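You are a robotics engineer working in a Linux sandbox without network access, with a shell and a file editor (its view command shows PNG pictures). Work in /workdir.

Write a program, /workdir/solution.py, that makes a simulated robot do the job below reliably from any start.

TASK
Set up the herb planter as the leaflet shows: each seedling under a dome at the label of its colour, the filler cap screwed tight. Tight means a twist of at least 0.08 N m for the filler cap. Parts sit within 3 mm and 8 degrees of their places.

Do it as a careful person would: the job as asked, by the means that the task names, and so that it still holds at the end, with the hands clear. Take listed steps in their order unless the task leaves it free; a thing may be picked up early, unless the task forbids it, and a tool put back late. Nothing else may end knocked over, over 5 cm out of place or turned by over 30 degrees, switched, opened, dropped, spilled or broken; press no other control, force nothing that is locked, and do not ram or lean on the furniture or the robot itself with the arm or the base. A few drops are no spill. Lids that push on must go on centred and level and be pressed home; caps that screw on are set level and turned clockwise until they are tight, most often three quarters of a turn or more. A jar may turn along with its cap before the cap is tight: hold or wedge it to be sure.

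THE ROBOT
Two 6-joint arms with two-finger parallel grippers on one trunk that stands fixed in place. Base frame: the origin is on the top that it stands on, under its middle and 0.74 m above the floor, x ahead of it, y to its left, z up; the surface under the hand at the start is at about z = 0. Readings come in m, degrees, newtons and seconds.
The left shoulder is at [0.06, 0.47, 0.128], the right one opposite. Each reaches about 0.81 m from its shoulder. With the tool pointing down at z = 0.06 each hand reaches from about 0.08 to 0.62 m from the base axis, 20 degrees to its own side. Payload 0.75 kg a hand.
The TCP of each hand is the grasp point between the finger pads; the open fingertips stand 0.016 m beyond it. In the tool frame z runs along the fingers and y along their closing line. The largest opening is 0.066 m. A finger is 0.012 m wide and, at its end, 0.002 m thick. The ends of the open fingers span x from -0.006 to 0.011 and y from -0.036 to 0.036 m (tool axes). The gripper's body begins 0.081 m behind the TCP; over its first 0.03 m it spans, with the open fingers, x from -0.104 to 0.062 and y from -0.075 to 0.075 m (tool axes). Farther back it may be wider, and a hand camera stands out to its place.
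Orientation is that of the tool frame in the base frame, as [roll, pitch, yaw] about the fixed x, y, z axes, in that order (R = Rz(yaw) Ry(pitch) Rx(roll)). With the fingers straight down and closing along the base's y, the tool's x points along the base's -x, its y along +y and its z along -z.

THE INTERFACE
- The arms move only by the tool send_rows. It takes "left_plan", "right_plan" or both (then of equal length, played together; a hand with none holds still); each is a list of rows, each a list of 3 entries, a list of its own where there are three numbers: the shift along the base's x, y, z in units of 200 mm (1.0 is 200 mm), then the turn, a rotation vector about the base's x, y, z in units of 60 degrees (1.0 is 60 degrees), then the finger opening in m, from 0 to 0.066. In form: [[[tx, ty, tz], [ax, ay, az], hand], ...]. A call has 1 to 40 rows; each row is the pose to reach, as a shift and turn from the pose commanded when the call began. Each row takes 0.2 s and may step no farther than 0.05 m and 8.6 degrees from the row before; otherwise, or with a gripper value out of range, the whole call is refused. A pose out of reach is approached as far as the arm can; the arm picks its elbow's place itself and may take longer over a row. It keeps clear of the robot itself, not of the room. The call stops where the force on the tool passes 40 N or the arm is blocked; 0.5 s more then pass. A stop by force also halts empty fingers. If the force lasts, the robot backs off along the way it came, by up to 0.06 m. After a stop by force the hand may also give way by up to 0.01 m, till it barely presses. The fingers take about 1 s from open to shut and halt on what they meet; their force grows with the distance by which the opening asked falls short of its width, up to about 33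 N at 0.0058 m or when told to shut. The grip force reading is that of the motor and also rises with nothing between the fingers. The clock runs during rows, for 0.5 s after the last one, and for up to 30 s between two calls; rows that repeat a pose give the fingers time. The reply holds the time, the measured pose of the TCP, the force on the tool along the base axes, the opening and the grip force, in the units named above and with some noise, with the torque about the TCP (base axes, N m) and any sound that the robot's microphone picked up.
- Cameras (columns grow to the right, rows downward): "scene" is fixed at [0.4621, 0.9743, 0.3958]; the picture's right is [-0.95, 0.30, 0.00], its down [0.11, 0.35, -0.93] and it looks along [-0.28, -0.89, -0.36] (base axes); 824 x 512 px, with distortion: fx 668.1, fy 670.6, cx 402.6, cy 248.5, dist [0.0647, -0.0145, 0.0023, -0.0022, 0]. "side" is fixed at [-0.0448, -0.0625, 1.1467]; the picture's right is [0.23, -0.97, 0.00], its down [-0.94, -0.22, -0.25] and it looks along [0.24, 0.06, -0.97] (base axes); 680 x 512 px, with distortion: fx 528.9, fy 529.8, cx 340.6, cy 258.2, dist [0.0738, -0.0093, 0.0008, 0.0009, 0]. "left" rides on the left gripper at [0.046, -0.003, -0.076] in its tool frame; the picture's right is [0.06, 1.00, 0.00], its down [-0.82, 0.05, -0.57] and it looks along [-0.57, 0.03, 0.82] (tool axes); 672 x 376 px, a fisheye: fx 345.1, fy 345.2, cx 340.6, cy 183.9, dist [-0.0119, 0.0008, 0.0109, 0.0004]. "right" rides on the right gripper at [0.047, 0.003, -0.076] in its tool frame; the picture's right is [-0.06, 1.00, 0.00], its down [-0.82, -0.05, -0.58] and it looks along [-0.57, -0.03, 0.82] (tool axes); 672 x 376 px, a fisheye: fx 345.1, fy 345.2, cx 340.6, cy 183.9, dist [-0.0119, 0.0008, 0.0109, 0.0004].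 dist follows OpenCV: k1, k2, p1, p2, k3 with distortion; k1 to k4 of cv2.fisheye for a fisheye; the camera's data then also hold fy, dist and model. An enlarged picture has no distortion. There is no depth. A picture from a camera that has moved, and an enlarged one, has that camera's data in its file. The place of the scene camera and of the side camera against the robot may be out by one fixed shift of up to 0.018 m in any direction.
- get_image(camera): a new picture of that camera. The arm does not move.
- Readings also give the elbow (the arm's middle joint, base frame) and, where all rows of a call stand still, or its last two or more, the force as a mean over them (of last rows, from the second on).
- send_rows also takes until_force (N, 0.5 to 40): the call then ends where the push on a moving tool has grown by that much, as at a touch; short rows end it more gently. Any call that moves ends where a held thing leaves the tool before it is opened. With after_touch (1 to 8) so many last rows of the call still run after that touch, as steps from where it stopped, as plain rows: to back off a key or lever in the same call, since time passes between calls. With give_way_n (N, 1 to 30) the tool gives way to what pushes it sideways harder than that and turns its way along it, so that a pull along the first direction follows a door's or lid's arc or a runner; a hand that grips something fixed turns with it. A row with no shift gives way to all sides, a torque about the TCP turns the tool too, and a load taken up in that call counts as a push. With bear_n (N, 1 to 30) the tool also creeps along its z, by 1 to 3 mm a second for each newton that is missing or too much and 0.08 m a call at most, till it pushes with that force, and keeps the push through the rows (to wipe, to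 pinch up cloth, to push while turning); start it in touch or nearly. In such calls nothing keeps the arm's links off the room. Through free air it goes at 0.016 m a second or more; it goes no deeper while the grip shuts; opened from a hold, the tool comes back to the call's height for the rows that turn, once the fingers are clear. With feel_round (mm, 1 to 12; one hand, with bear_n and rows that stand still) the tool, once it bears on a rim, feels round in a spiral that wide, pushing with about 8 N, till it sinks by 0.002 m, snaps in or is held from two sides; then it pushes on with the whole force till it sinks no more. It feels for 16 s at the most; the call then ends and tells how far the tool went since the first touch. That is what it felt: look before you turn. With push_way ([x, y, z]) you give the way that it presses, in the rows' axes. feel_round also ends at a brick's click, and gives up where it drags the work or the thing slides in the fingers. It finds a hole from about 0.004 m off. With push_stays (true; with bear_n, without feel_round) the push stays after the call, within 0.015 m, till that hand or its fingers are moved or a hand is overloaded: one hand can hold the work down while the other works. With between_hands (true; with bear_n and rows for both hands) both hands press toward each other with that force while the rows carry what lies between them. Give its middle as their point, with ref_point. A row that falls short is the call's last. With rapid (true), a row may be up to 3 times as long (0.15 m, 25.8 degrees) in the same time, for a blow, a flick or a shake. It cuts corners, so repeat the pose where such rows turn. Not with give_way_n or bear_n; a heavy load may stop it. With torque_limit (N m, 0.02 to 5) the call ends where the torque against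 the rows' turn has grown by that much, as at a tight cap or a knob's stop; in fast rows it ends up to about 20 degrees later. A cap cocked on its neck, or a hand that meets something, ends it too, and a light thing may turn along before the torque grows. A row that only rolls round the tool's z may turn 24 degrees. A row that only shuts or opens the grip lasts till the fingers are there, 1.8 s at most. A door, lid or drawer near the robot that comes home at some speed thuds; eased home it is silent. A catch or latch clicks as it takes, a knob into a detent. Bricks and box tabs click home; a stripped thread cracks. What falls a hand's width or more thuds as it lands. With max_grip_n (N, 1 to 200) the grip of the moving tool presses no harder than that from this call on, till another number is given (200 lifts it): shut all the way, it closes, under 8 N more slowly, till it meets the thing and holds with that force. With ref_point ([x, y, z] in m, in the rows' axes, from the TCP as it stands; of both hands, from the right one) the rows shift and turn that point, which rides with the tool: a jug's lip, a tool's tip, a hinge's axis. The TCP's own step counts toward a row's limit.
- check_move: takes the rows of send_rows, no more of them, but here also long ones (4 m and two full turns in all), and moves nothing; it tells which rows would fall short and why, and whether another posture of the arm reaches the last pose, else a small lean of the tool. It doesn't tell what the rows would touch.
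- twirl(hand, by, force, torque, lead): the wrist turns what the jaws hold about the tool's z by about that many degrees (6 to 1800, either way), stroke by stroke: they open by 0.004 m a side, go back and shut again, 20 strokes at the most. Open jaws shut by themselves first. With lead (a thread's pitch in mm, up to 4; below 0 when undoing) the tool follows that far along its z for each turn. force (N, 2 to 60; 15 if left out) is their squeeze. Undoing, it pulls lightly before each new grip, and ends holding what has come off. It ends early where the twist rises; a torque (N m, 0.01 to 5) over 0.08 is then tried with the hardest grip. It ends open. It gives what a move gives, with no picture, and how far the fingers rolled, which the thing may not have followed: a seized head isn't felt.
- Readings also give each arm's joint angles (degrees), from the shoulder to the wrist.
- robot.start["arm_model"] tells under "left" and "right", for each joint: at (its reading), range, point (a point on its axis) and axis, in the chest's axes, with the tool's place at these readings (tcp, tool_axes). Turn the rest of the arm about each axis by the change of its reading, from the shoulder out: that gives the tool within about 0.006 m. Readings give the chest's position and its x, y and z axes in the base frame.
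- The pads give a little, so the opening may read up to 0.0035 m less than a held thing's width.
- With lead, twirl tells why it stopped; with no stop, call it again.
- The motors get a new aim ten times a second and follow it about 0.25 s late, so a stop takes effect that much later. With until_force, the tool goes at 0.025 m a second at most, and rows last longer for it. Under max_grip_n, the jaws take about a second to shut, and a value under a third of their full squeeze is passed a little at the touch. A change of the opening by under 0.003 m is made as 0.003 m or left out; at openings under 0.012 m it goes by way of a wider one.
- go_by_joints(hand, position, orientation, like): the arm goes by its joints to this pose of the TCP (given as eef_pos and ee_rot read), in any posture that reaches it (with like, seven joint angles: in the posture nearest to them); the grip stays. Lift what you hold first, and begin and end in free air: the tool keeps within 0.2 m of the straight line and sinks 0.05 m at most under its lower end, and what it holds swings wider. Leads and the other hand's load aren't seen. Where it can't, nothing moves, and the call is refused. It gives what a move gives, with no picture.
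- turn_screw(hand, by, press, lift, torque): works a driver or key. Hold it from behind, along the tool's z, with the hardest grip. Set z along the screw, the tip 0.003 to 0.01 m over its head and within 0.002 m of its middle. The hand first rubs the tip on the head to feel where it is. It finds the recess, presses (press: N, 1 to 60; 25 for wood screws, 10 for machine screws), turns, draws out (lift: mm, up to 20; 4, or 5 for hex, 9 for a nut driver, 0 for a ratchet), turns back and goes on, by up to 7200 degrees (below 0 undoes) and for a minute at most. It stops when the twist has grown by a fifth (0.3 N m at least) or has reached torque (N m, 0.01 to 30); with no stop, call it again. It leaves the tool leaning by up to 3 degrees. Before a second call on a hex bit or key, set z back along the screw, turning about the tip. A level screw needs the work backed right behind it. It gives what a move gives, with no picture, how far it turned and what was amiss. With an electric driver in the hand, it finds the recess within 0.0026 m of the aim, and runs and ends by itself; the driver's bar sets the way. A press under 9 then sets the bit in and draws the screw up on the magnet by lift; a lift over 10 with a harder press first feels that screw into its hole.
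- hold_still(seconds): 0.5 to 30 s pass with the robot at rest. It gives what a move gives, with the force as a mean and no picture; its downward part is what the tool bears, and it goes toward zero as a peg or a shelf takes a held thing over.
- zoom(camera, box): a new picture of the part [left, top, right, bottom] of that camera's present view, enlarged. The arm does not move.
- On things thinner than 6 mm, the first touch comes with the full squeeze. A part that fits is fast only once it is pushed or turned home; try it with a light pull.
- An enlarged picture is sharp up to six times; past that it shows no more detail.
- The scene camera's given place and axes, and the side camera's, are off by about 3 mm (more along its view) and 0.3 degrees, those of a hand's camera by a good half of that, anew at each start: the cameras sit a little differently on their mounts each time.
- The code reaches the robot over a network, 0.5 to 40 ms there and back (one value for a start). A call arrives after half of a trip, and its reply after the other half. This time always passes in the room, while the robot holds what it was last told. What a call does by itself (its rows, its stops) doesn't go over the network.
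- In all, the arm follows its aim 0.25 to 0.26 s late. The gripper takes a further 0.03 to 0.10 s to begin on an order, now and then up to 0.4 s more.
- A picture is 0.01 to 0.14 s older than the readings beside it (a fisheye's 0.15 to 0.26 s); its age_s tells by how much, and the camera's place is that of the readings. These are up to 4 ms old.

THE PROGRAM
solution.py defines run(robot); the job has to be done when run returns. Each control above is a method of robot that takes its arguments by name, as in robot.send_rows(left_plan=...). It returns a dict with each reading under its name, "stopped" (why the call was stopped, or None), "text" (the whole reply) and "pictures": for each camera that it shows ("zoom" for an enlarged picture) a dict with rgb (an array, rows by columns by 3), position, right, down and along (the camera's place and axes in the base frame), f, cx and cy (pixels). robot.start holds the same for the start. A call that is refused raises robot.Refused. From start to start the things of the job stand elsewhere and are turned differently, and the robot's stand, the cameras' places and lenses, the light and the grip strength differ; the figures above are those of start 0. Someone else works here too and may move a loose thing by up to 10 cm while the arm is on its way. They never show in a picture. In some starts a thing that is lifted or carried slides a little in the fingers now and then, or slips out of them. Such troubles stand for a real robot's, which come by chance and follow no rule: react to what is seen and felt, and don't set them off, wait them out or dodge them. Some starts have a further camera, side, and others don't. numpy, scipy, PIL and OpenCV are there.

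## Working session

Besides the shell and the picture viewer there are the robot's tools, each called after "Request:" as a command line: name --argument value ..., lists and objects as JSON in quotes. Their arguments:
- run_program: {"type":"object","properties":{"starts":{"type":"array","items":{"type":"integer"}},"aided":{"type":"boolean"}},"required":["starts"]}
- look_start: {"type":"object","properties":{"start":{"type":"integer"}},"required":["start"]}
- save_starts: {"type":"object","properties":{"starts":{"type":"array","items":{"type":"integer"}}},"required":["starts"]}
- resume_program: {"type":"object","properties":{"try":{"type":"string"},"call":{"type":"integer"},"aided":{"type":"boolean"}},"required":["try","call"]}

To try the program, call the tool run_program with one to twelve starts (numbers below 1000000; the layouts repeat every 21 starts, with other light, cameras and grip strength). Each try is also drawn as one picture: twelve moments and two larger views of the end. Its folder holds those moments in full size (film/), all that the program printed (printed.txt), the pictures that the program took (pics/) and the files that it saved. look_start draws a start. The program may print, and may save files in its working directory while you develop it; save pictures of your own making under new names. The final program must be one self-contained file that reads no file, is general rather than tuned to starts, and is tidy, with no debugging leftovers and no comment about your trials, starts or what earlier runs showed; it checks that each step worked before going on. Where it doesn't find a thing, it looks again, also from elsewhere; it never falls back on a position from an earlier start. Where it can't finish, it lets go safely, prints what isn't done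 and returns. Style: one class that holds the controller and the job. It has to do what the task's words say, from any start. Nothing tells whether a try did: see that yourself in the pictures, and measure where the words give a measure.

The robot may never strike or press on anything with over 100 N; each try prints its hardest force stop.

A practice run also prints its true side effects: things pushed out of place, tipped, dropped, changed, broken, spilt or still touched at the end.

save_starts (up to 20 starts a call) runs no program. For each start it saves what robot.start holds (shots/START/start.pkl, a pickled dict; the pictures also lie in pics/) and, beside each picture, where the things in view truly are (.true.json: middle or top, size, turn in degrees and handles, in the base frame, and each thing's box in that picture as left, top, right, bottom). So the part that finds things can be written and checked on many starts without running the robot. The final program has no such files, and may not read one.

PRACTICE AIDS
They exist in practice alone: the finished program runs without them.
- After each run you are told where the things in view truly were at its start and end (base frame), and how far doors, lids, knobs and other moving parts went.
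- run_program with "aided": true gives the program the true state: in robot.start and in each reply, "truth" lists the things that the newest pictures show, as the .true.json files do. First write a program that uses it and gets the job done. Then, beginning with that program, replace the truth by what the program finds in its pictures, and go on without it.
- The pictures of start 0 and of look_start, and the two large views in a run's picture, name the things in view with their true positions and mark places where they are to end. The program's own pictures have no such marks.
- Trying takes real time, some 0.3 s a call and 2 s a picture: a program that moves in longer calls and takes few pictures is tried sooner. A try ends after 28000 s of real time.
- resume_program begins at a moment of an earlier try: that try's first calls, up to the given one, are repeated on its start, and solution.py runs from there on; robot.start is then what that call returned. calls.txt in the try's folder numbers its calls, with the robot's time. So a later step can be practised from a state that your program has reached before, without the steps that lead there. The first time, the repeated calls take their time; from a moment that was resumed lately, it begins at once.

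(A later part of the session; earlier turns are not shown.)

```bash
cd /workdir && cat src/c_vision.py
```

```text
# ------------------------------------------------------------------ seeing

TABLE_RGB = np.array([96.6, 110.0, 75.2])
COLOUR_TABLE = np.array(list(COLOURS.values()), np.float32)
MIRROR = COLOUR_ID["mirror"]


def table_gain(rgb):
    """The gain for each channel that gives the table its nominal colour, or None without enough table."""
    pixels = cv2.blur(rgb, (5, 5))[::4, ::4].reshape(-1, 3).astype(float)
    red, blue = np.log((pixels[:, [0, 2]] + 2) / (pixels[:, [1]] + 2)).T
    table = (red < 0.02) & (red > -0.3) & (blue > -0.6) & (red + blue < -0.4) & (pixels[:, 1] > 45)
    return TABLE_RGB / np.median(pixels[table], axis=0) if table.mean() > 0.08 else None


def likeness(rgb, colour):
    """How well pixels match a colour (0 to 1); colour is an id, or ids that broadcast against them."""
    red, blue, red_spread, blue_spread, dark, bright = np.moveaxis(COLOUR_TABLE[colour], -1, 0)
    log, level = np.log(rgb + 4), np.maximum(np.maximum(rgb[..., 0], rgb[..., 1]), rgb[..., 2])
    grain = (2.5 / (level + 4)) ** 2
    d = ((log[..., 0] - log[..., 1] - red) ** 2 / (red_spread ** 2 + grain)
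         + (log[..., 2] - log[..., 1] - blue) ** 2 / (blue_spread ** 2 + grain))
    not_darker = np.clip((level - dark) / (0.3 * dark + 1) + 0.5 + (dark == 0), 0, 1)
    not_brighter = np.clip((bright - level) / (0.4 * bright + 1) + 0.5 + 9 * (bright > 250), 0, 1)
    return not_darker * not_brighter / (1 + (d / 2) ** 2)


def colour_map(view, colour):
    if colour not in view["maps"]:
        view["maps"][colour] = likeness(cv2.GaussianBlur(view["rgb"], (0, 0), 0.8), colour).astype(np.float32)
    return view["maps"][colour]


def sample(image, pixels):
    pixels = pixels.astype(np.float32)
    return cv2.remap(image, pixels[..., 0], pixels[..., 1], cv2.INTER_LINEAR, borderMode=cv2.BORDER_REPLICATE)


def entry(piece, eye, points, margin):
    """Where the lines from eye through points enter a solid (1 at the point itself, inf for a miss)."""
    normals, offsets = piece["planes"][:, :3], piece["planes"][:, 3]
    height = normals @ eye + offsets - margin
    rate = (points - eye) @ normals.T
    t = -height / np.where(np.abs(rate) < 1e-12, 1e-12, rate)
    enter, leave = np.where(rate < 0, t, 0).max(1), np.where(rate >= 0, t, np.inf).min(1)
    return np.where(enter < leave, enter, np.inf)


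def contour(model, eye, focal):
    """The edge samples that face the eye: the sharp corner's points, the points that show, tangents, the colours
    on their left and right, and the length that each stands for (less where another edge is close)."""
    e = model["edges"]
    distance = np.linalg.norm(eye - e["P"], axis=1)
    seen_a, seen_b = [((eye - e["P"]) * e[normal]).sum(1) * e[width] * focal / distance ** 2
                      for normal, width in (("A", "width_a"), ("B", "width_b"))]
    convex = (np.cross(e["A"], e["B"]) * e["D"]).sum(1) > -1e-6
    a_only, b_only = convex & (seen_a > 0.3) & (seen_b <= 0.3), convex & (seen_b > 0.3) & (seen_a <= 0.3)
    both = (seen_a > 1) & (seen_b > 1) & ((e["a"] != e["b"]) | e["crease"])
    left = np.where(b_only, e["b"], e["a"])
    keep = (a_only | b_only | both) & (left > 0)
    e = {key: values[keep] for key, values in e.items()}
    seen_a, seen_b, b_only, both, left = [values[keep] for values in (seen_a, seen_b, b_only, both, left)]
    narrowest = np.where(both, np.minimum(seen_a, seen_b), np.maximum(seen_a, seen_b))
    length = e["spacing"] * np.where((narrowest < 3) & (left != COLOUR_ID["black"]), 0.2, 1.0)
    length *= np.where(both & (e["rounding"] > 0), 0.4, 1.0)
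    tangent = np.where(b_only[:, None], -e["D"], e["D"])
    bulge = np.where(both[:, None], unit(e["A"] + e["B"]), unit(np.cross(tangent, eye - e["P"])))
    corner = (e["A"] + e["B"]) / (1 + (e["A"] * e["B"]).sum(1, keepdims=True))
    out = [(e["P"], e["P"] + e["rounding"][:, None] * (bulge - corner), tangent, left,
            np.where(both | e["crease"] & (e["rounding"] == 0), e["b"], 0), length)]
    for flank in model["flanks"]:
        (r0, z0), (r1, z1) = flank["ends"]
        slope, (x, y, z) = (r1 - r0) / (z1 - z0), eye - flank["at"]
        cosine = (r0 + slope * (z - z0)) / (np.hypot(x, y) + 1e-9)
        n = int(np.hypot(r1 - r0, z1 - z0) / flank["spacing"] + 0.63) + 1
        for side in (1, -1) if abs(cosine) < 0.97 else ():
            angle = np.arctan2(y, x) + side * np.arccos(cosine)
            ends = flank["at"] + np.outer([r0, r1], [np.cos(angle), np.sin(angle), 0]) + np.outer([z0, z1], UP)
            points = ends[0] + np.outer((np.arange(n) + 0.5) / n, ends[1] - ends[0])
            out.append((points, points, np.tile(side * unit(ends[1] - ends[0]), (n, 1)), np.full(n, flank["colour"]),
                        np.zeros(n, int), np.full(n, flank["spacing"])))
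    return [np.concatenate(part) for part in zip(*out)]


def visible_edges(view, model, pose, others):
    """The model's edge samples that show in a view. pose and the others' poses are in the camera's axes."""
    eye, lens = inv(pose)[:3, 3], view["lens"]
    samples = contour(model, eye, lens["f"] / view["blur"])
    X = apply(pose, samples[1])
    uv = project(lens, X)
    keep = (X[:, 2] > 0.02) & (uv > 4).all(1) & (uv < np.array(view["rgb"].shape[1::-1]) - 5).all(1)
    corner, P, D, inner, outer, spacing, X, uv = [values[keep] for values in (*samples, X, uv)]
    distance = np.linalg.norm(X, axis=1)
    beside = corner + unit(np.cross(D, eye - P)) * (distance * 2.0 / lens["f"])[:, None]
    keep = np.ones(len(P), bool)
    for piece in model["solids"]:
        if piece["hides_own"]:
            keep &= entry(piece, eye, corner, -0.5 * MM) > 1 - 2.5 * MM / distance
    hidden = spacing[~keep].sum()
    behind, behind_colour = np.full(len(P), np.inf), np.zeros(len(P), int)
    for other, other_pose in [(model, pose)] + others:
        into = inv(other_pose) @ pose
        start, ends = apply(into, eye), apply(into, beside)
        sight = unit(ends - start)
        for piece in other["solids"]:
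            to_piece = piece["middle"] - start
            miss = to_piece @ to_piece - np.maximum(sight @ to_piece, 0) ** 2
            near = np.flatnonzero(keep & (miss < (piece["radius"] + 3 * MM) ** 2))
            if not len(near) or (other is model and not piece["hides_own"]):
                continue
            t = entry(piece, start, ends[near], 0.0)
            closer = t < behind[near]
            behind[near[closer]], behind_colour[near[closer]] = t[closer], COLOUR_ID[piece["colour"]]
            if other_pose is not pose and piece["colour"] != "glass":
                keep[near] &= entry(piece, start, apply(into, P[near]), 1.0 * MM) > 1 - 4 * MM / distance[near]
    keep &= (outer > 0) | (behind_colour != inner)
    along = (project(lens, apply(pose, P + D * 1e-4)) - uv) / 1e-4
    normal = unit(along)[:, ::-1] * [-1, 1]
    weight = np.minimum(np.linalg.norm(along, axis=1) * spacing / (4 * view["blur"]), 1.0)
    return dict(P=P[keep], normal=normal[keep], inner=inner[keep], outer=outer[keep], weight=weight[keep],
                shown=spacing[keep].sum() / (samples[5].sum() - hidden + 1e-9))


def linearise(lens, pose, P):
    """Pixels of a model's points and their change with a small motion of the model."""
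    X = apply(pose, P)
    uv = project(lens, X)
    by_shift = np.stack([(project(lens, X + pose[:3, k] * 1e-5) - uv) / 1e-5 for k in range(3)], -1)
    return uv, np.concatenate([by_shift, np.cross(P[:, None, :], by_shift)], -1)


def outline_score(view, at, normal, inner, gap):
    """For each row of pixels in at, how well the edge samples there part their colours from the rest."""
    score = 0
    for colour in np.unique(inner):
        k = inner == colour
        image = view["rgb"] if colour == MIRROR else colour_map(view, colour)
        contrast = sample(image, at[:, k] - normal[k] * gap) - sample(image, at[:, k] + normal[k] * gap)
        score = score + (np.minimum(np.abs(contrast).sum(-1) / 40, 1) if colour == MIRROR else contrast).sum(1)
    return score


def rough_fit(view, edges, pose, cov):
    """The motion within cov that best lays the edges on their colours, by a search that narrows."""
    rng = np.random.default_rng(0)
    outline = np.flatnonzero(edges["inner"] != edges["outer"])
    if len(outline) < 8:
        return np.zeros(6)
    pick = rng.choice(outline, 100, p=edges["weight"][outline] / edges["weight"][outline].sum())
    uv, J = linearise(view["lens"], pose, edges["P"][pick])
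    values, axes = np.linalg.eigh(cov)
    root = axes * np.sqrt(np.maximum(values, 0))
    J = J @ root
    reach, size = np.sqrt((J ** 2).sum((1, 2)).mean()), np.sqrt(uv.var(0).sum())
    best, scale = np.zeros(6), 1.2
    while reach * scale > 1.5 * view["blur"]:
        draws = best + rng.standard_normal((int(np.clip(60 * reach * scale, 300, 1500)), 6)) * scale
        draws[0] = best
        at = uv + (draws @ J.reshape(-1, 6).T).reshape(len(draws), -1, 2)
        gap = np.clip(reach * scale / 4, 1.5, max(1.5, size / 5))
        score = outline_score(view, at, edges["normal"][pick], edges["inner"][pick], gap) - 0.5 * (draws ** 2).sum(1)
        best, scale = draws[score.argmax()], scale * 0.55
    return root @ best


def match_edges(view, edges, uv, reach):
    """For each sample, the offset along its normal of the best edge of its colours, and that edge's quality."""
    offsets = np.arange(-np.ceil(reach) - 3, np.ceil(reach) + 3.1, 0.5)
    normal = edges["normal"]
    at = uv[:, None] + normal[:, None] * offsets[None, :, None]
    along = (normal[:, ::-1] * [1, -1])[:, None]
    rgb = (sample(view["rgb"], at) + sample(view["rgb"], at + along) + sample(view["rgb"], at - along)) / 3
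    inner, outer = likeness(rgb, edges["inner"][:, None]), likeness(rgb, edges["outer"][:, None])
    change = np.linalg.norm(rgb[:, 4:] - rgb[:, :-4], axis=-1)[:, 3:-3]
    gate = np.maximum(inner[:, :-10] - inner[:, 10:], 0)
    gate *= np.where(edges["outer"][:, None] > 0, outer[:, 10:], 1)
    darker = 1 - rgb[:, 10:].sum(-1) / (rgb[:, :-10].sum(-1) + 1)
    gate = np.where((edges["outer"] == edges["inner"])[:, None], inner[:, :-10] * np.clip(4 * darker, 0, 1), gate)
    gate = np.where((edges["inner"] == MIRROR)[:, None], 1.0, gate)
    offsets = offsets[5:-5]
    peak = np.zeros_like(change, bool)
    peak[:, 1:-1] = (change[:, 1:-1] >= change[:, :-2]) & (change[:, 1:-1] > change[:, 2:])
    quality = peak * np.minimum(change / 18, 1) * np.minimum(gate * 2, 1)
    k = np.clip((quality * change ** 0.3 * np.exp(-0.5 * (offsets / reach) ** 2)).argmax(1), 1, len(offsets) - 2)
    n = np.arange(len(k))
    before, top, after = change[n, k - 1], change[n, k], change[n, k + 1]
    fine = np.clip(0.25 * (after - before) / np.maximum(2 * top - before - after, 1e-6), -0.5, 0.5)
    return offsets[k] + fine, quality[n, k]


def fit(view, model, pose, cov, others=()):
    """Fits a model, expected at pose within cov, to a view. Returns the fitted motion, the picture's
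    information about it (matrix and vector), the share of its edges that were found and their length."""
    others, d = list(others), np.zeros(6)
    edges = visible_edges(view, model, pose, others)
    if edges["weight"].sum() < 4:
        return None
    d = rough_fit(view, edges, pose, cov)
    prior = np.linalg.inv(cov + spread(0.01, 0.01))
    blur = view["blur"]
    for reach in (6 * blur, 3 * blur, 1.8 * blur):
        edges = visible_edges(view, model, pose @ step(d), others)
        if edges["weight"].sum() < 4:
            return None
        uv, J = linearise(view["lens"], pose @ step(d), edges["P"])
        offset, quality = match_edges(view, edges, uv, reach)
        J = np.einsum("ni,nij->nj", edges["normal"], J)
        target = offset + J @ d
        for width in np.array([0.8, 0.6, 0.45, 0.4, 0.4]) * reach:
            w = edges["weight"] * quality / (1 + ((target - J @ d) / width) ** 2) ** 2 / (0.5 * blur) ** 2
            info, vector = (J.T * w) @ J, (J.T * w) @ target
            d = np.linalg.solve(info + prior, vector)
    found = edges["weight"] * (quality > 0.25) * (np.abs(target - J @ d) < 1.2 * blur)
    return dict(d=d, info=info, vector=vector, share=found.sum() / edges["weight"].sum(), length=found.sum(),
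                pose=pose @ step(d), shown=edges["shown"], edges=edges, residual=target - J @ d, quality=quality)
```

```bash
cd /workdir && ls runs runs/00[6-9]* | head -80; grep -h -i -E "twirl|rolled|strokes" runs/*/*/dev.txt 2>/dev/null | cut -c1-900 | head; cat exp/dry.py; cat exp/plantest.py
```

```text
runs:
002_start0
003_start0
004_start5
005_start0
006_start0
006_start12
006_start8
007_start0
007_start16
008_start0
008_start4
008_start9
009_start0
009_start4

runs/006_start0:
cal.pkl
calls.txt
film
film.png
log.pkl
pics
printed.txt
solution.py

runs/006_start12:
cal.pkl
calls.txt
film
film.png
log.pkl
pics
printed.txt
solution.py

runs/006_start8:
cal.pkl
calls.txt
film
film.png
log.pkl
pics
printed.txt
solution.py

runs/007_start0:
calls.txt
film
film.png
log.pkl
pics
printed.txt
solution.py

runs/007_start16:
calls.txt
film
film.png
log.pkl
pics
printed.txt
solution.py

runs/008_start0:
calls.txt
dev.txt
film
film.png
log.pkl
pics
printed.txt
solution.py
state_0044.pkl
state_0074.pkl
state_0105.pkl
state_0173.pkl
state_0201.pkl
v

# dry run: a perfect robot with blank pictures, to catch coding errors
import sys,os,pickle
os.chdir('/workdir/tmp'); exec(open('/workdir/solution.py').read())
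class R:
    class Refused(Exception): pass
    def __init__(s,k):
        import json,glob
        s.start=pickle.load(open(f'/workdir/shots/{k}/start.pkl','rb')); s.T={h:read_frame(s.start,h) for h in HANDS}; s.w={h:.066 for h in HANDS}
        out=[]
        for f in sorted(glob.glob(f'/workdir/shots/{k}/pics/*.true.json')):
            for t in json.load(open(f))['things']:
                if not any(u['name']==t['name'] and np.allclose(u['centre'],t['centre'],atol=.003) for u in out): out.append(t)
        s.start['truth']=out; s.M={h:inv(s.T[h])@camera_frame(s.start['pictures'][h]) for h in HANDS}
    def reply(s):
        r=dict(stopped=None,text='',t=0)
        for h in HANDS: r.update({h+'_eef_pos':s.T[h][:3,3],h+'_ee_rot':Rotation.from_matrix(s.T[h][:3,:3]).as_euler('xyz',degrees=True),h+'_grip_width':s.w[h]})
        return r
    def send_rows(s,**k):
        for h in HANDS:
            if h+'_plan' in k:
                rows=k[h+'_plan']; p,Q=np.zeros(3),np.eye(3); assert len(rows)<=40
                for a,b,c in rows:
                    P,W=np.array(a)*.2,rot(np.array(b)*60*DEG); assert np.linalg.norm(P-p)<=.05 and np.linalg.norm(rotvec(W@Q.T))<=8.6*DEG; p,Q=P,W
                s.T[h]=frame(s.T[h][:3,3]+p,Q@s.T[h][:3,:3]); s.w[h]=c or HANDLING[D.cur]['width']
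        return s.reply()
    def twirl(s,**k): return s.reply()
    def get_image(s,camera):
        C=s.T[camera]@s.M[camera]; return dict(text='',pictures={camera:dict(s.start['pictures'][camera],position=C[:3,3],right=C[:3,0],down=C[:3,1],along=C[:3,2])})
    def zoom(s,camera,box): return dict(text='',pictures=dict(zoom=s.get_image(camera)['pictures'][camera]))
class Dry(Dev):
    def track(s,view,name,leeway=None): return True
    def search(s,view,names): pass
    def pick(s,hand,name,hold): s.cur=s.nodes[name]['kind']; super().pick(hand,name,hold)
D=Dry(R(int(sys.argv[1]))); D.run()
import sys,pickle,json,time,glob
exec(''.join(open(f).read() for f in sorted(glob.glob('/workdir/src/[a-f]_*.py'))))
np.set_printoptions(precision=2,suppress=True,linewidth=200)
KIND={'planter tank':'tank','planter deck':'deck','level float':'float','planting cup':'cup','basil seedling':'green','shiso seedling':'purple','chive seedling':'yellow','seedling dome':'dome','lamp post':'post','lamp hood':'hood','filler cap':'cap','post holder':'stand','seedling holder':'tray'}
def truthT(t):
    T=frame([t['centre'][0],t['centre'][1],t['foot_top_z'][0]],yaw=t['yaw']*DEG)
    return T@frame([0,.0295,0]) if t['name']=='lamp hood' else T
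def all_truth(k):
    out=[]
    for f in sorted(glob.glob(f'/workdir/shots/{k}/pics/*.true.json')):
        for t in json.load(open(f))['things']:
            if t['name'] in KIND and not any(u['name']==t['name'] and np.allclose(u['centre'],t['centre'],atol=.003) for u in out): out.append(t)
    return out
class Fake:
    def __init__(s,k): s.start=pickle.load(open(f'/workdir/shots/{k}/start.pkl','rb'))
def world(k):
    P=Planter(Fake(k)); n={}
    for t in all_truth(k):
        kind=KIND[t['name']]; n[kind]=n.get(kind,0)+1
        P.add(kind+(' %d'%n[kind] if kind in('cup','dome') else ''),'table',truthT(t),spread(1,1),kind)
    D=P.place('deck'); far=apply(D,SHAPES['deck']['corners'])[:,0].max()
    P.add('leaflet','table',frame([max(.49,far+.02),0,0],yaw=-90*DEG),spread(1,1),'leaflet'); P.floor=0
    return P
if __name__=='__main__':
  for k in map(int,sys.argv[1:]):
    P=world(k); out=[]; t0=time.time()
    jobs=[('float','tank',seat(STEM_HOLE,4)),('deck','tank',seat((0,0),64)),('cap','deck',seat(NECK,17))]
    jobs+=[('cup %d'%(i+1),'deck',seat(HOLES[i],-22)) for i in range(3)]+[(HERBS[i],'cup %d'%(i+1),seat((0,0),3)) for i in range(3)]
    jobs+=[('dome %d'%(i+1),'cup %d'%(i+1),seat((0,0),39)) for i in range(3)]+[('post','deck',seat(SOCKET,14)),('hood','post',seat((0,0),134))]
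    for name,parent,st in jobs:
        if name not in P.nodes or parent not in P.nodes: out.append(name+' ?'); continue
        txt=name+':'
        for leg in range(3):
            w=P.plan(name,P.place(parent)@st); how=HANDLING[P.nodes[name]['kind']]
            if not np.isfinite(w['cost']): txt+=' NONE'; break
            txt+=' %s%+d(%.1f)'%(w['hand'][0],(w['grip']%17-8)*7.5,w['cost'])
            if w['spot'] is None: break
            txt+='@%.2f,%.2f'%tuple(w['spot'][:2,3])+(',%d'%(heading(w['spot'])/DEG) if name in SYMMETRY else ''); P.nodes[name]['pose']=w['spot']
        P.add(name,parent,st,spread(1,1),P.nodes[name]['kind']); out.append(txt)
    print(k,'%.0fs'%(time.time()-t0),' | '.join(out),flush=True)
```

```bash
cd /workdir && grep -h -i -E -A14 "twirl|rolled|strokes" runs/008*/dev.txt | cut -c1-400 | head -70; cat runs/008_start0/printed.txt | tail -20 | cut -c1-600
```

```text
fingers rolled: 211.0
strokes: 4
 171   415   430 steer left free miss [ 0.45  2.42  0.73] rot [ 0.48 -0.00 -0.54] z 132.9 lag [ 0.09 -1.31 -0.73  0.20  0.47 -0.04]
 172   417   430 grip left 0.0660 width 66.1
 173   417   432 look left  tcp [ 272.85  194.65  132.29]
 173   417   432     cap     True sh 0.98 len  71 shown 1.00 chi  5.0 d [ 1.30  1.08 -1.58] [-0.74  0.09 -0.00] err [ 3.96  2.45 -0.43] tilt 0.1/0
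 173   417   432     deck    True sh 0.94 len 181 shown 0.31 chi  4.9 d [ 0.77  0.41 -0.17] [-0.00  0.14 -0.09] err [ 4.58  2.52  3.12] tilt 0.1/0 yaw 0.8
 173   417   433     hood    True sh 1.00 len  25 shown 0.16 chi  0.8 d [-0.06 -0.43 -0.36] [ 0.03 -0.03 -0.04] err [ 3.06  4.08  0.01] tilt 0.1/0 yaw 0.1
 173   417   433     tray    True sh 0.92 len  82 shown 0.57 chi  4.0 d [ 0.85  0.44 -0.16] [-0.00 -0.05 -0.06] err [ 2.76  3.11  0.04] tilt 0.0/0 yaw 0.5
 173   417   433     green   True sh 0.63 len  40 shown 0.69 chi  0.4 d [-0.21 -0.04 -0.07] [-0.09  0.25  0.00] err [ 3.76  3.54 -0.32] tilt 0.0/0
 173   417   433     cup 1   True sh 0.83 len  71 shown 0.73 chi  5.0 d [ 0.00  0.93 -0.04] [-0.24 -0.18 -0.02] err [ 3.41  2.41  0.02] tilt 0.0/0
 173   417   433     cup 3   True sh 0.61 len  51 shown 0.88 chi  3.8 d [-0.05  0.70 -0.13] [-0.29 -0.58 -0.02] err [ 3.25  1.44  0.02] tilt 0.0/0
 173   417   433     cap     True sh 0.97 len  70 shown 1.00 chi  0.2 d [ 0.10  0.06  0.18] [-0.58 -0.05 -0.00] err [ 3.79  2.73 -0.42] tilt 0.3/0
 173   417   433 STATE cap 173
 173   417   433 PLAN cup 1 left lean 0.0000 cost 0.1 None
 175   428   439 travel left miss [ 1.01 -0.73  0.99 -0.89 -1.54  1.64] lag [ 1.29 -0.08  1.10 -0.68 -1.26  1.62]
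--
 172   411   404 REPLY the arm has no room for the strokes ['fingers rolled: 239.0', 'strokes: 6', 'stopped: the arm has no room for the strokes']
 172   411   404 t: 411.4
left_eef_pos: [0.2761, 0.4419, 0.3007]
left_ee_rot: [-180.0, 0.9, -179.6]
left_contact_force: [0.3, 0.2, 0.8]
left_ft_torque: [0.01, 0.0, -0.02]
left_grip_width: 0.0658
left_grasp_force: 0.0
left_joint angles: [7.5, -25.5, 0.0, 100.9, -0.1, 103.8, 7.8]
left_elbow: [-0.0148, 0.48, 0.424]
right_eef_pos: [0.1677, -0.1547, 0.1025]
right_ee_rot: [-179.2, -1.1, 94.4]
right_contact_force: [-0.6, -1.8, 0.9]
right_ft_torque: [0.19, -0.08, 0.07]
right_grip_width: 0.033
--
fingers rolled: 239.0
strokes: 6
stopped: the arm has no room for the strokes
 173   413   406 steer right free miss [-1.03 -1.01 -0.46] rot [ 0.14  0.12 -0.50] z 136.0 lag [-0.22 -1.24 -0.41  0.21  0.17 -0.56]
 174   415   407 grip right 0.0660 width 66.0
 175   415   408 look right  tcp [ 169.77 -155.86  137.41]
 175   415   408     cap     True sh 1.00 len  70 shown 1.00 chi  5.1 d [-1.05  1.25 -1.65] [-0.32  1.08 -0.00] err [-1.78  0.54  0.53] tilt 0.8/0
 175   415   408     deck    True sh 1.00 len  97 shown 0.12 chi  8.3 d [-0.37  0.73  0.90] [ 0.03 -0.10 -0.06] err [-0.93  1.61  3.46] tilt 0.1/0 yaw 0.1
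 175   415   408     stand   True sh 0.94 len  31 shown 0.81 chi  0.3 d [ 0.33 -0.01 -0.33] [ 0.05  0.03  0.07] 
 175   415   408     cap     True sh 1.00 len  70 shown 1.00 chi  0.3 d [-0.11  0.05 -0.06] [ 0.03  0.77  0.00] err [-1.56  0.87  0.16] tilt 0.8/0
 175   415   408     dome 1  True sh 0.69 len  56 shown 1.00 chi  4.0 d [ 0.62 -0.69 -0.74] [-0.60 -0.07  0.01] err [-1.20 -0.28 -0.58] tilt 0.0/0
 175   415   408     dome 2  True sh 0.86 len  57 shown 1.00 chi  1.1 d [-0.35  0.16 -0.33] [-0.02 -0.08 -0.01] err [-1.68 -0.32 -0.53] tilt 0.0/0
 175   415   408     dome 3  True sh 0.75 len  24 shown 0.46 chi 14.3 d [ 1.91  0.92  0.14] [-0.10  0.19  0.05] err [-1.26  0.06 -0.53] tilt 0.0/0
 175   415   408 STATE cap 175
 175   415   409 PLAN cup 1 left lean -15.0000 cost 0.6 None
 176   423   412 travel right miss [ 0.24 -0.79  1.21 -0.56 -1.32 -0.50] lag [ 0.02 -2.02  0.83 -0.73 -1.15 -0.48]
 177   428   415 travel left miss [ 0.15  0.43 -1.01  0.19  0.00 -0.06] lag [-0.54  1.35 -0.14  0.58 -0.61 -0.59]
208 TROUBLE cup 2 the cup 2 is not in the grip
234 TROUBLE cup 2 the cup 2 does not go home
calls 234 real 547
```

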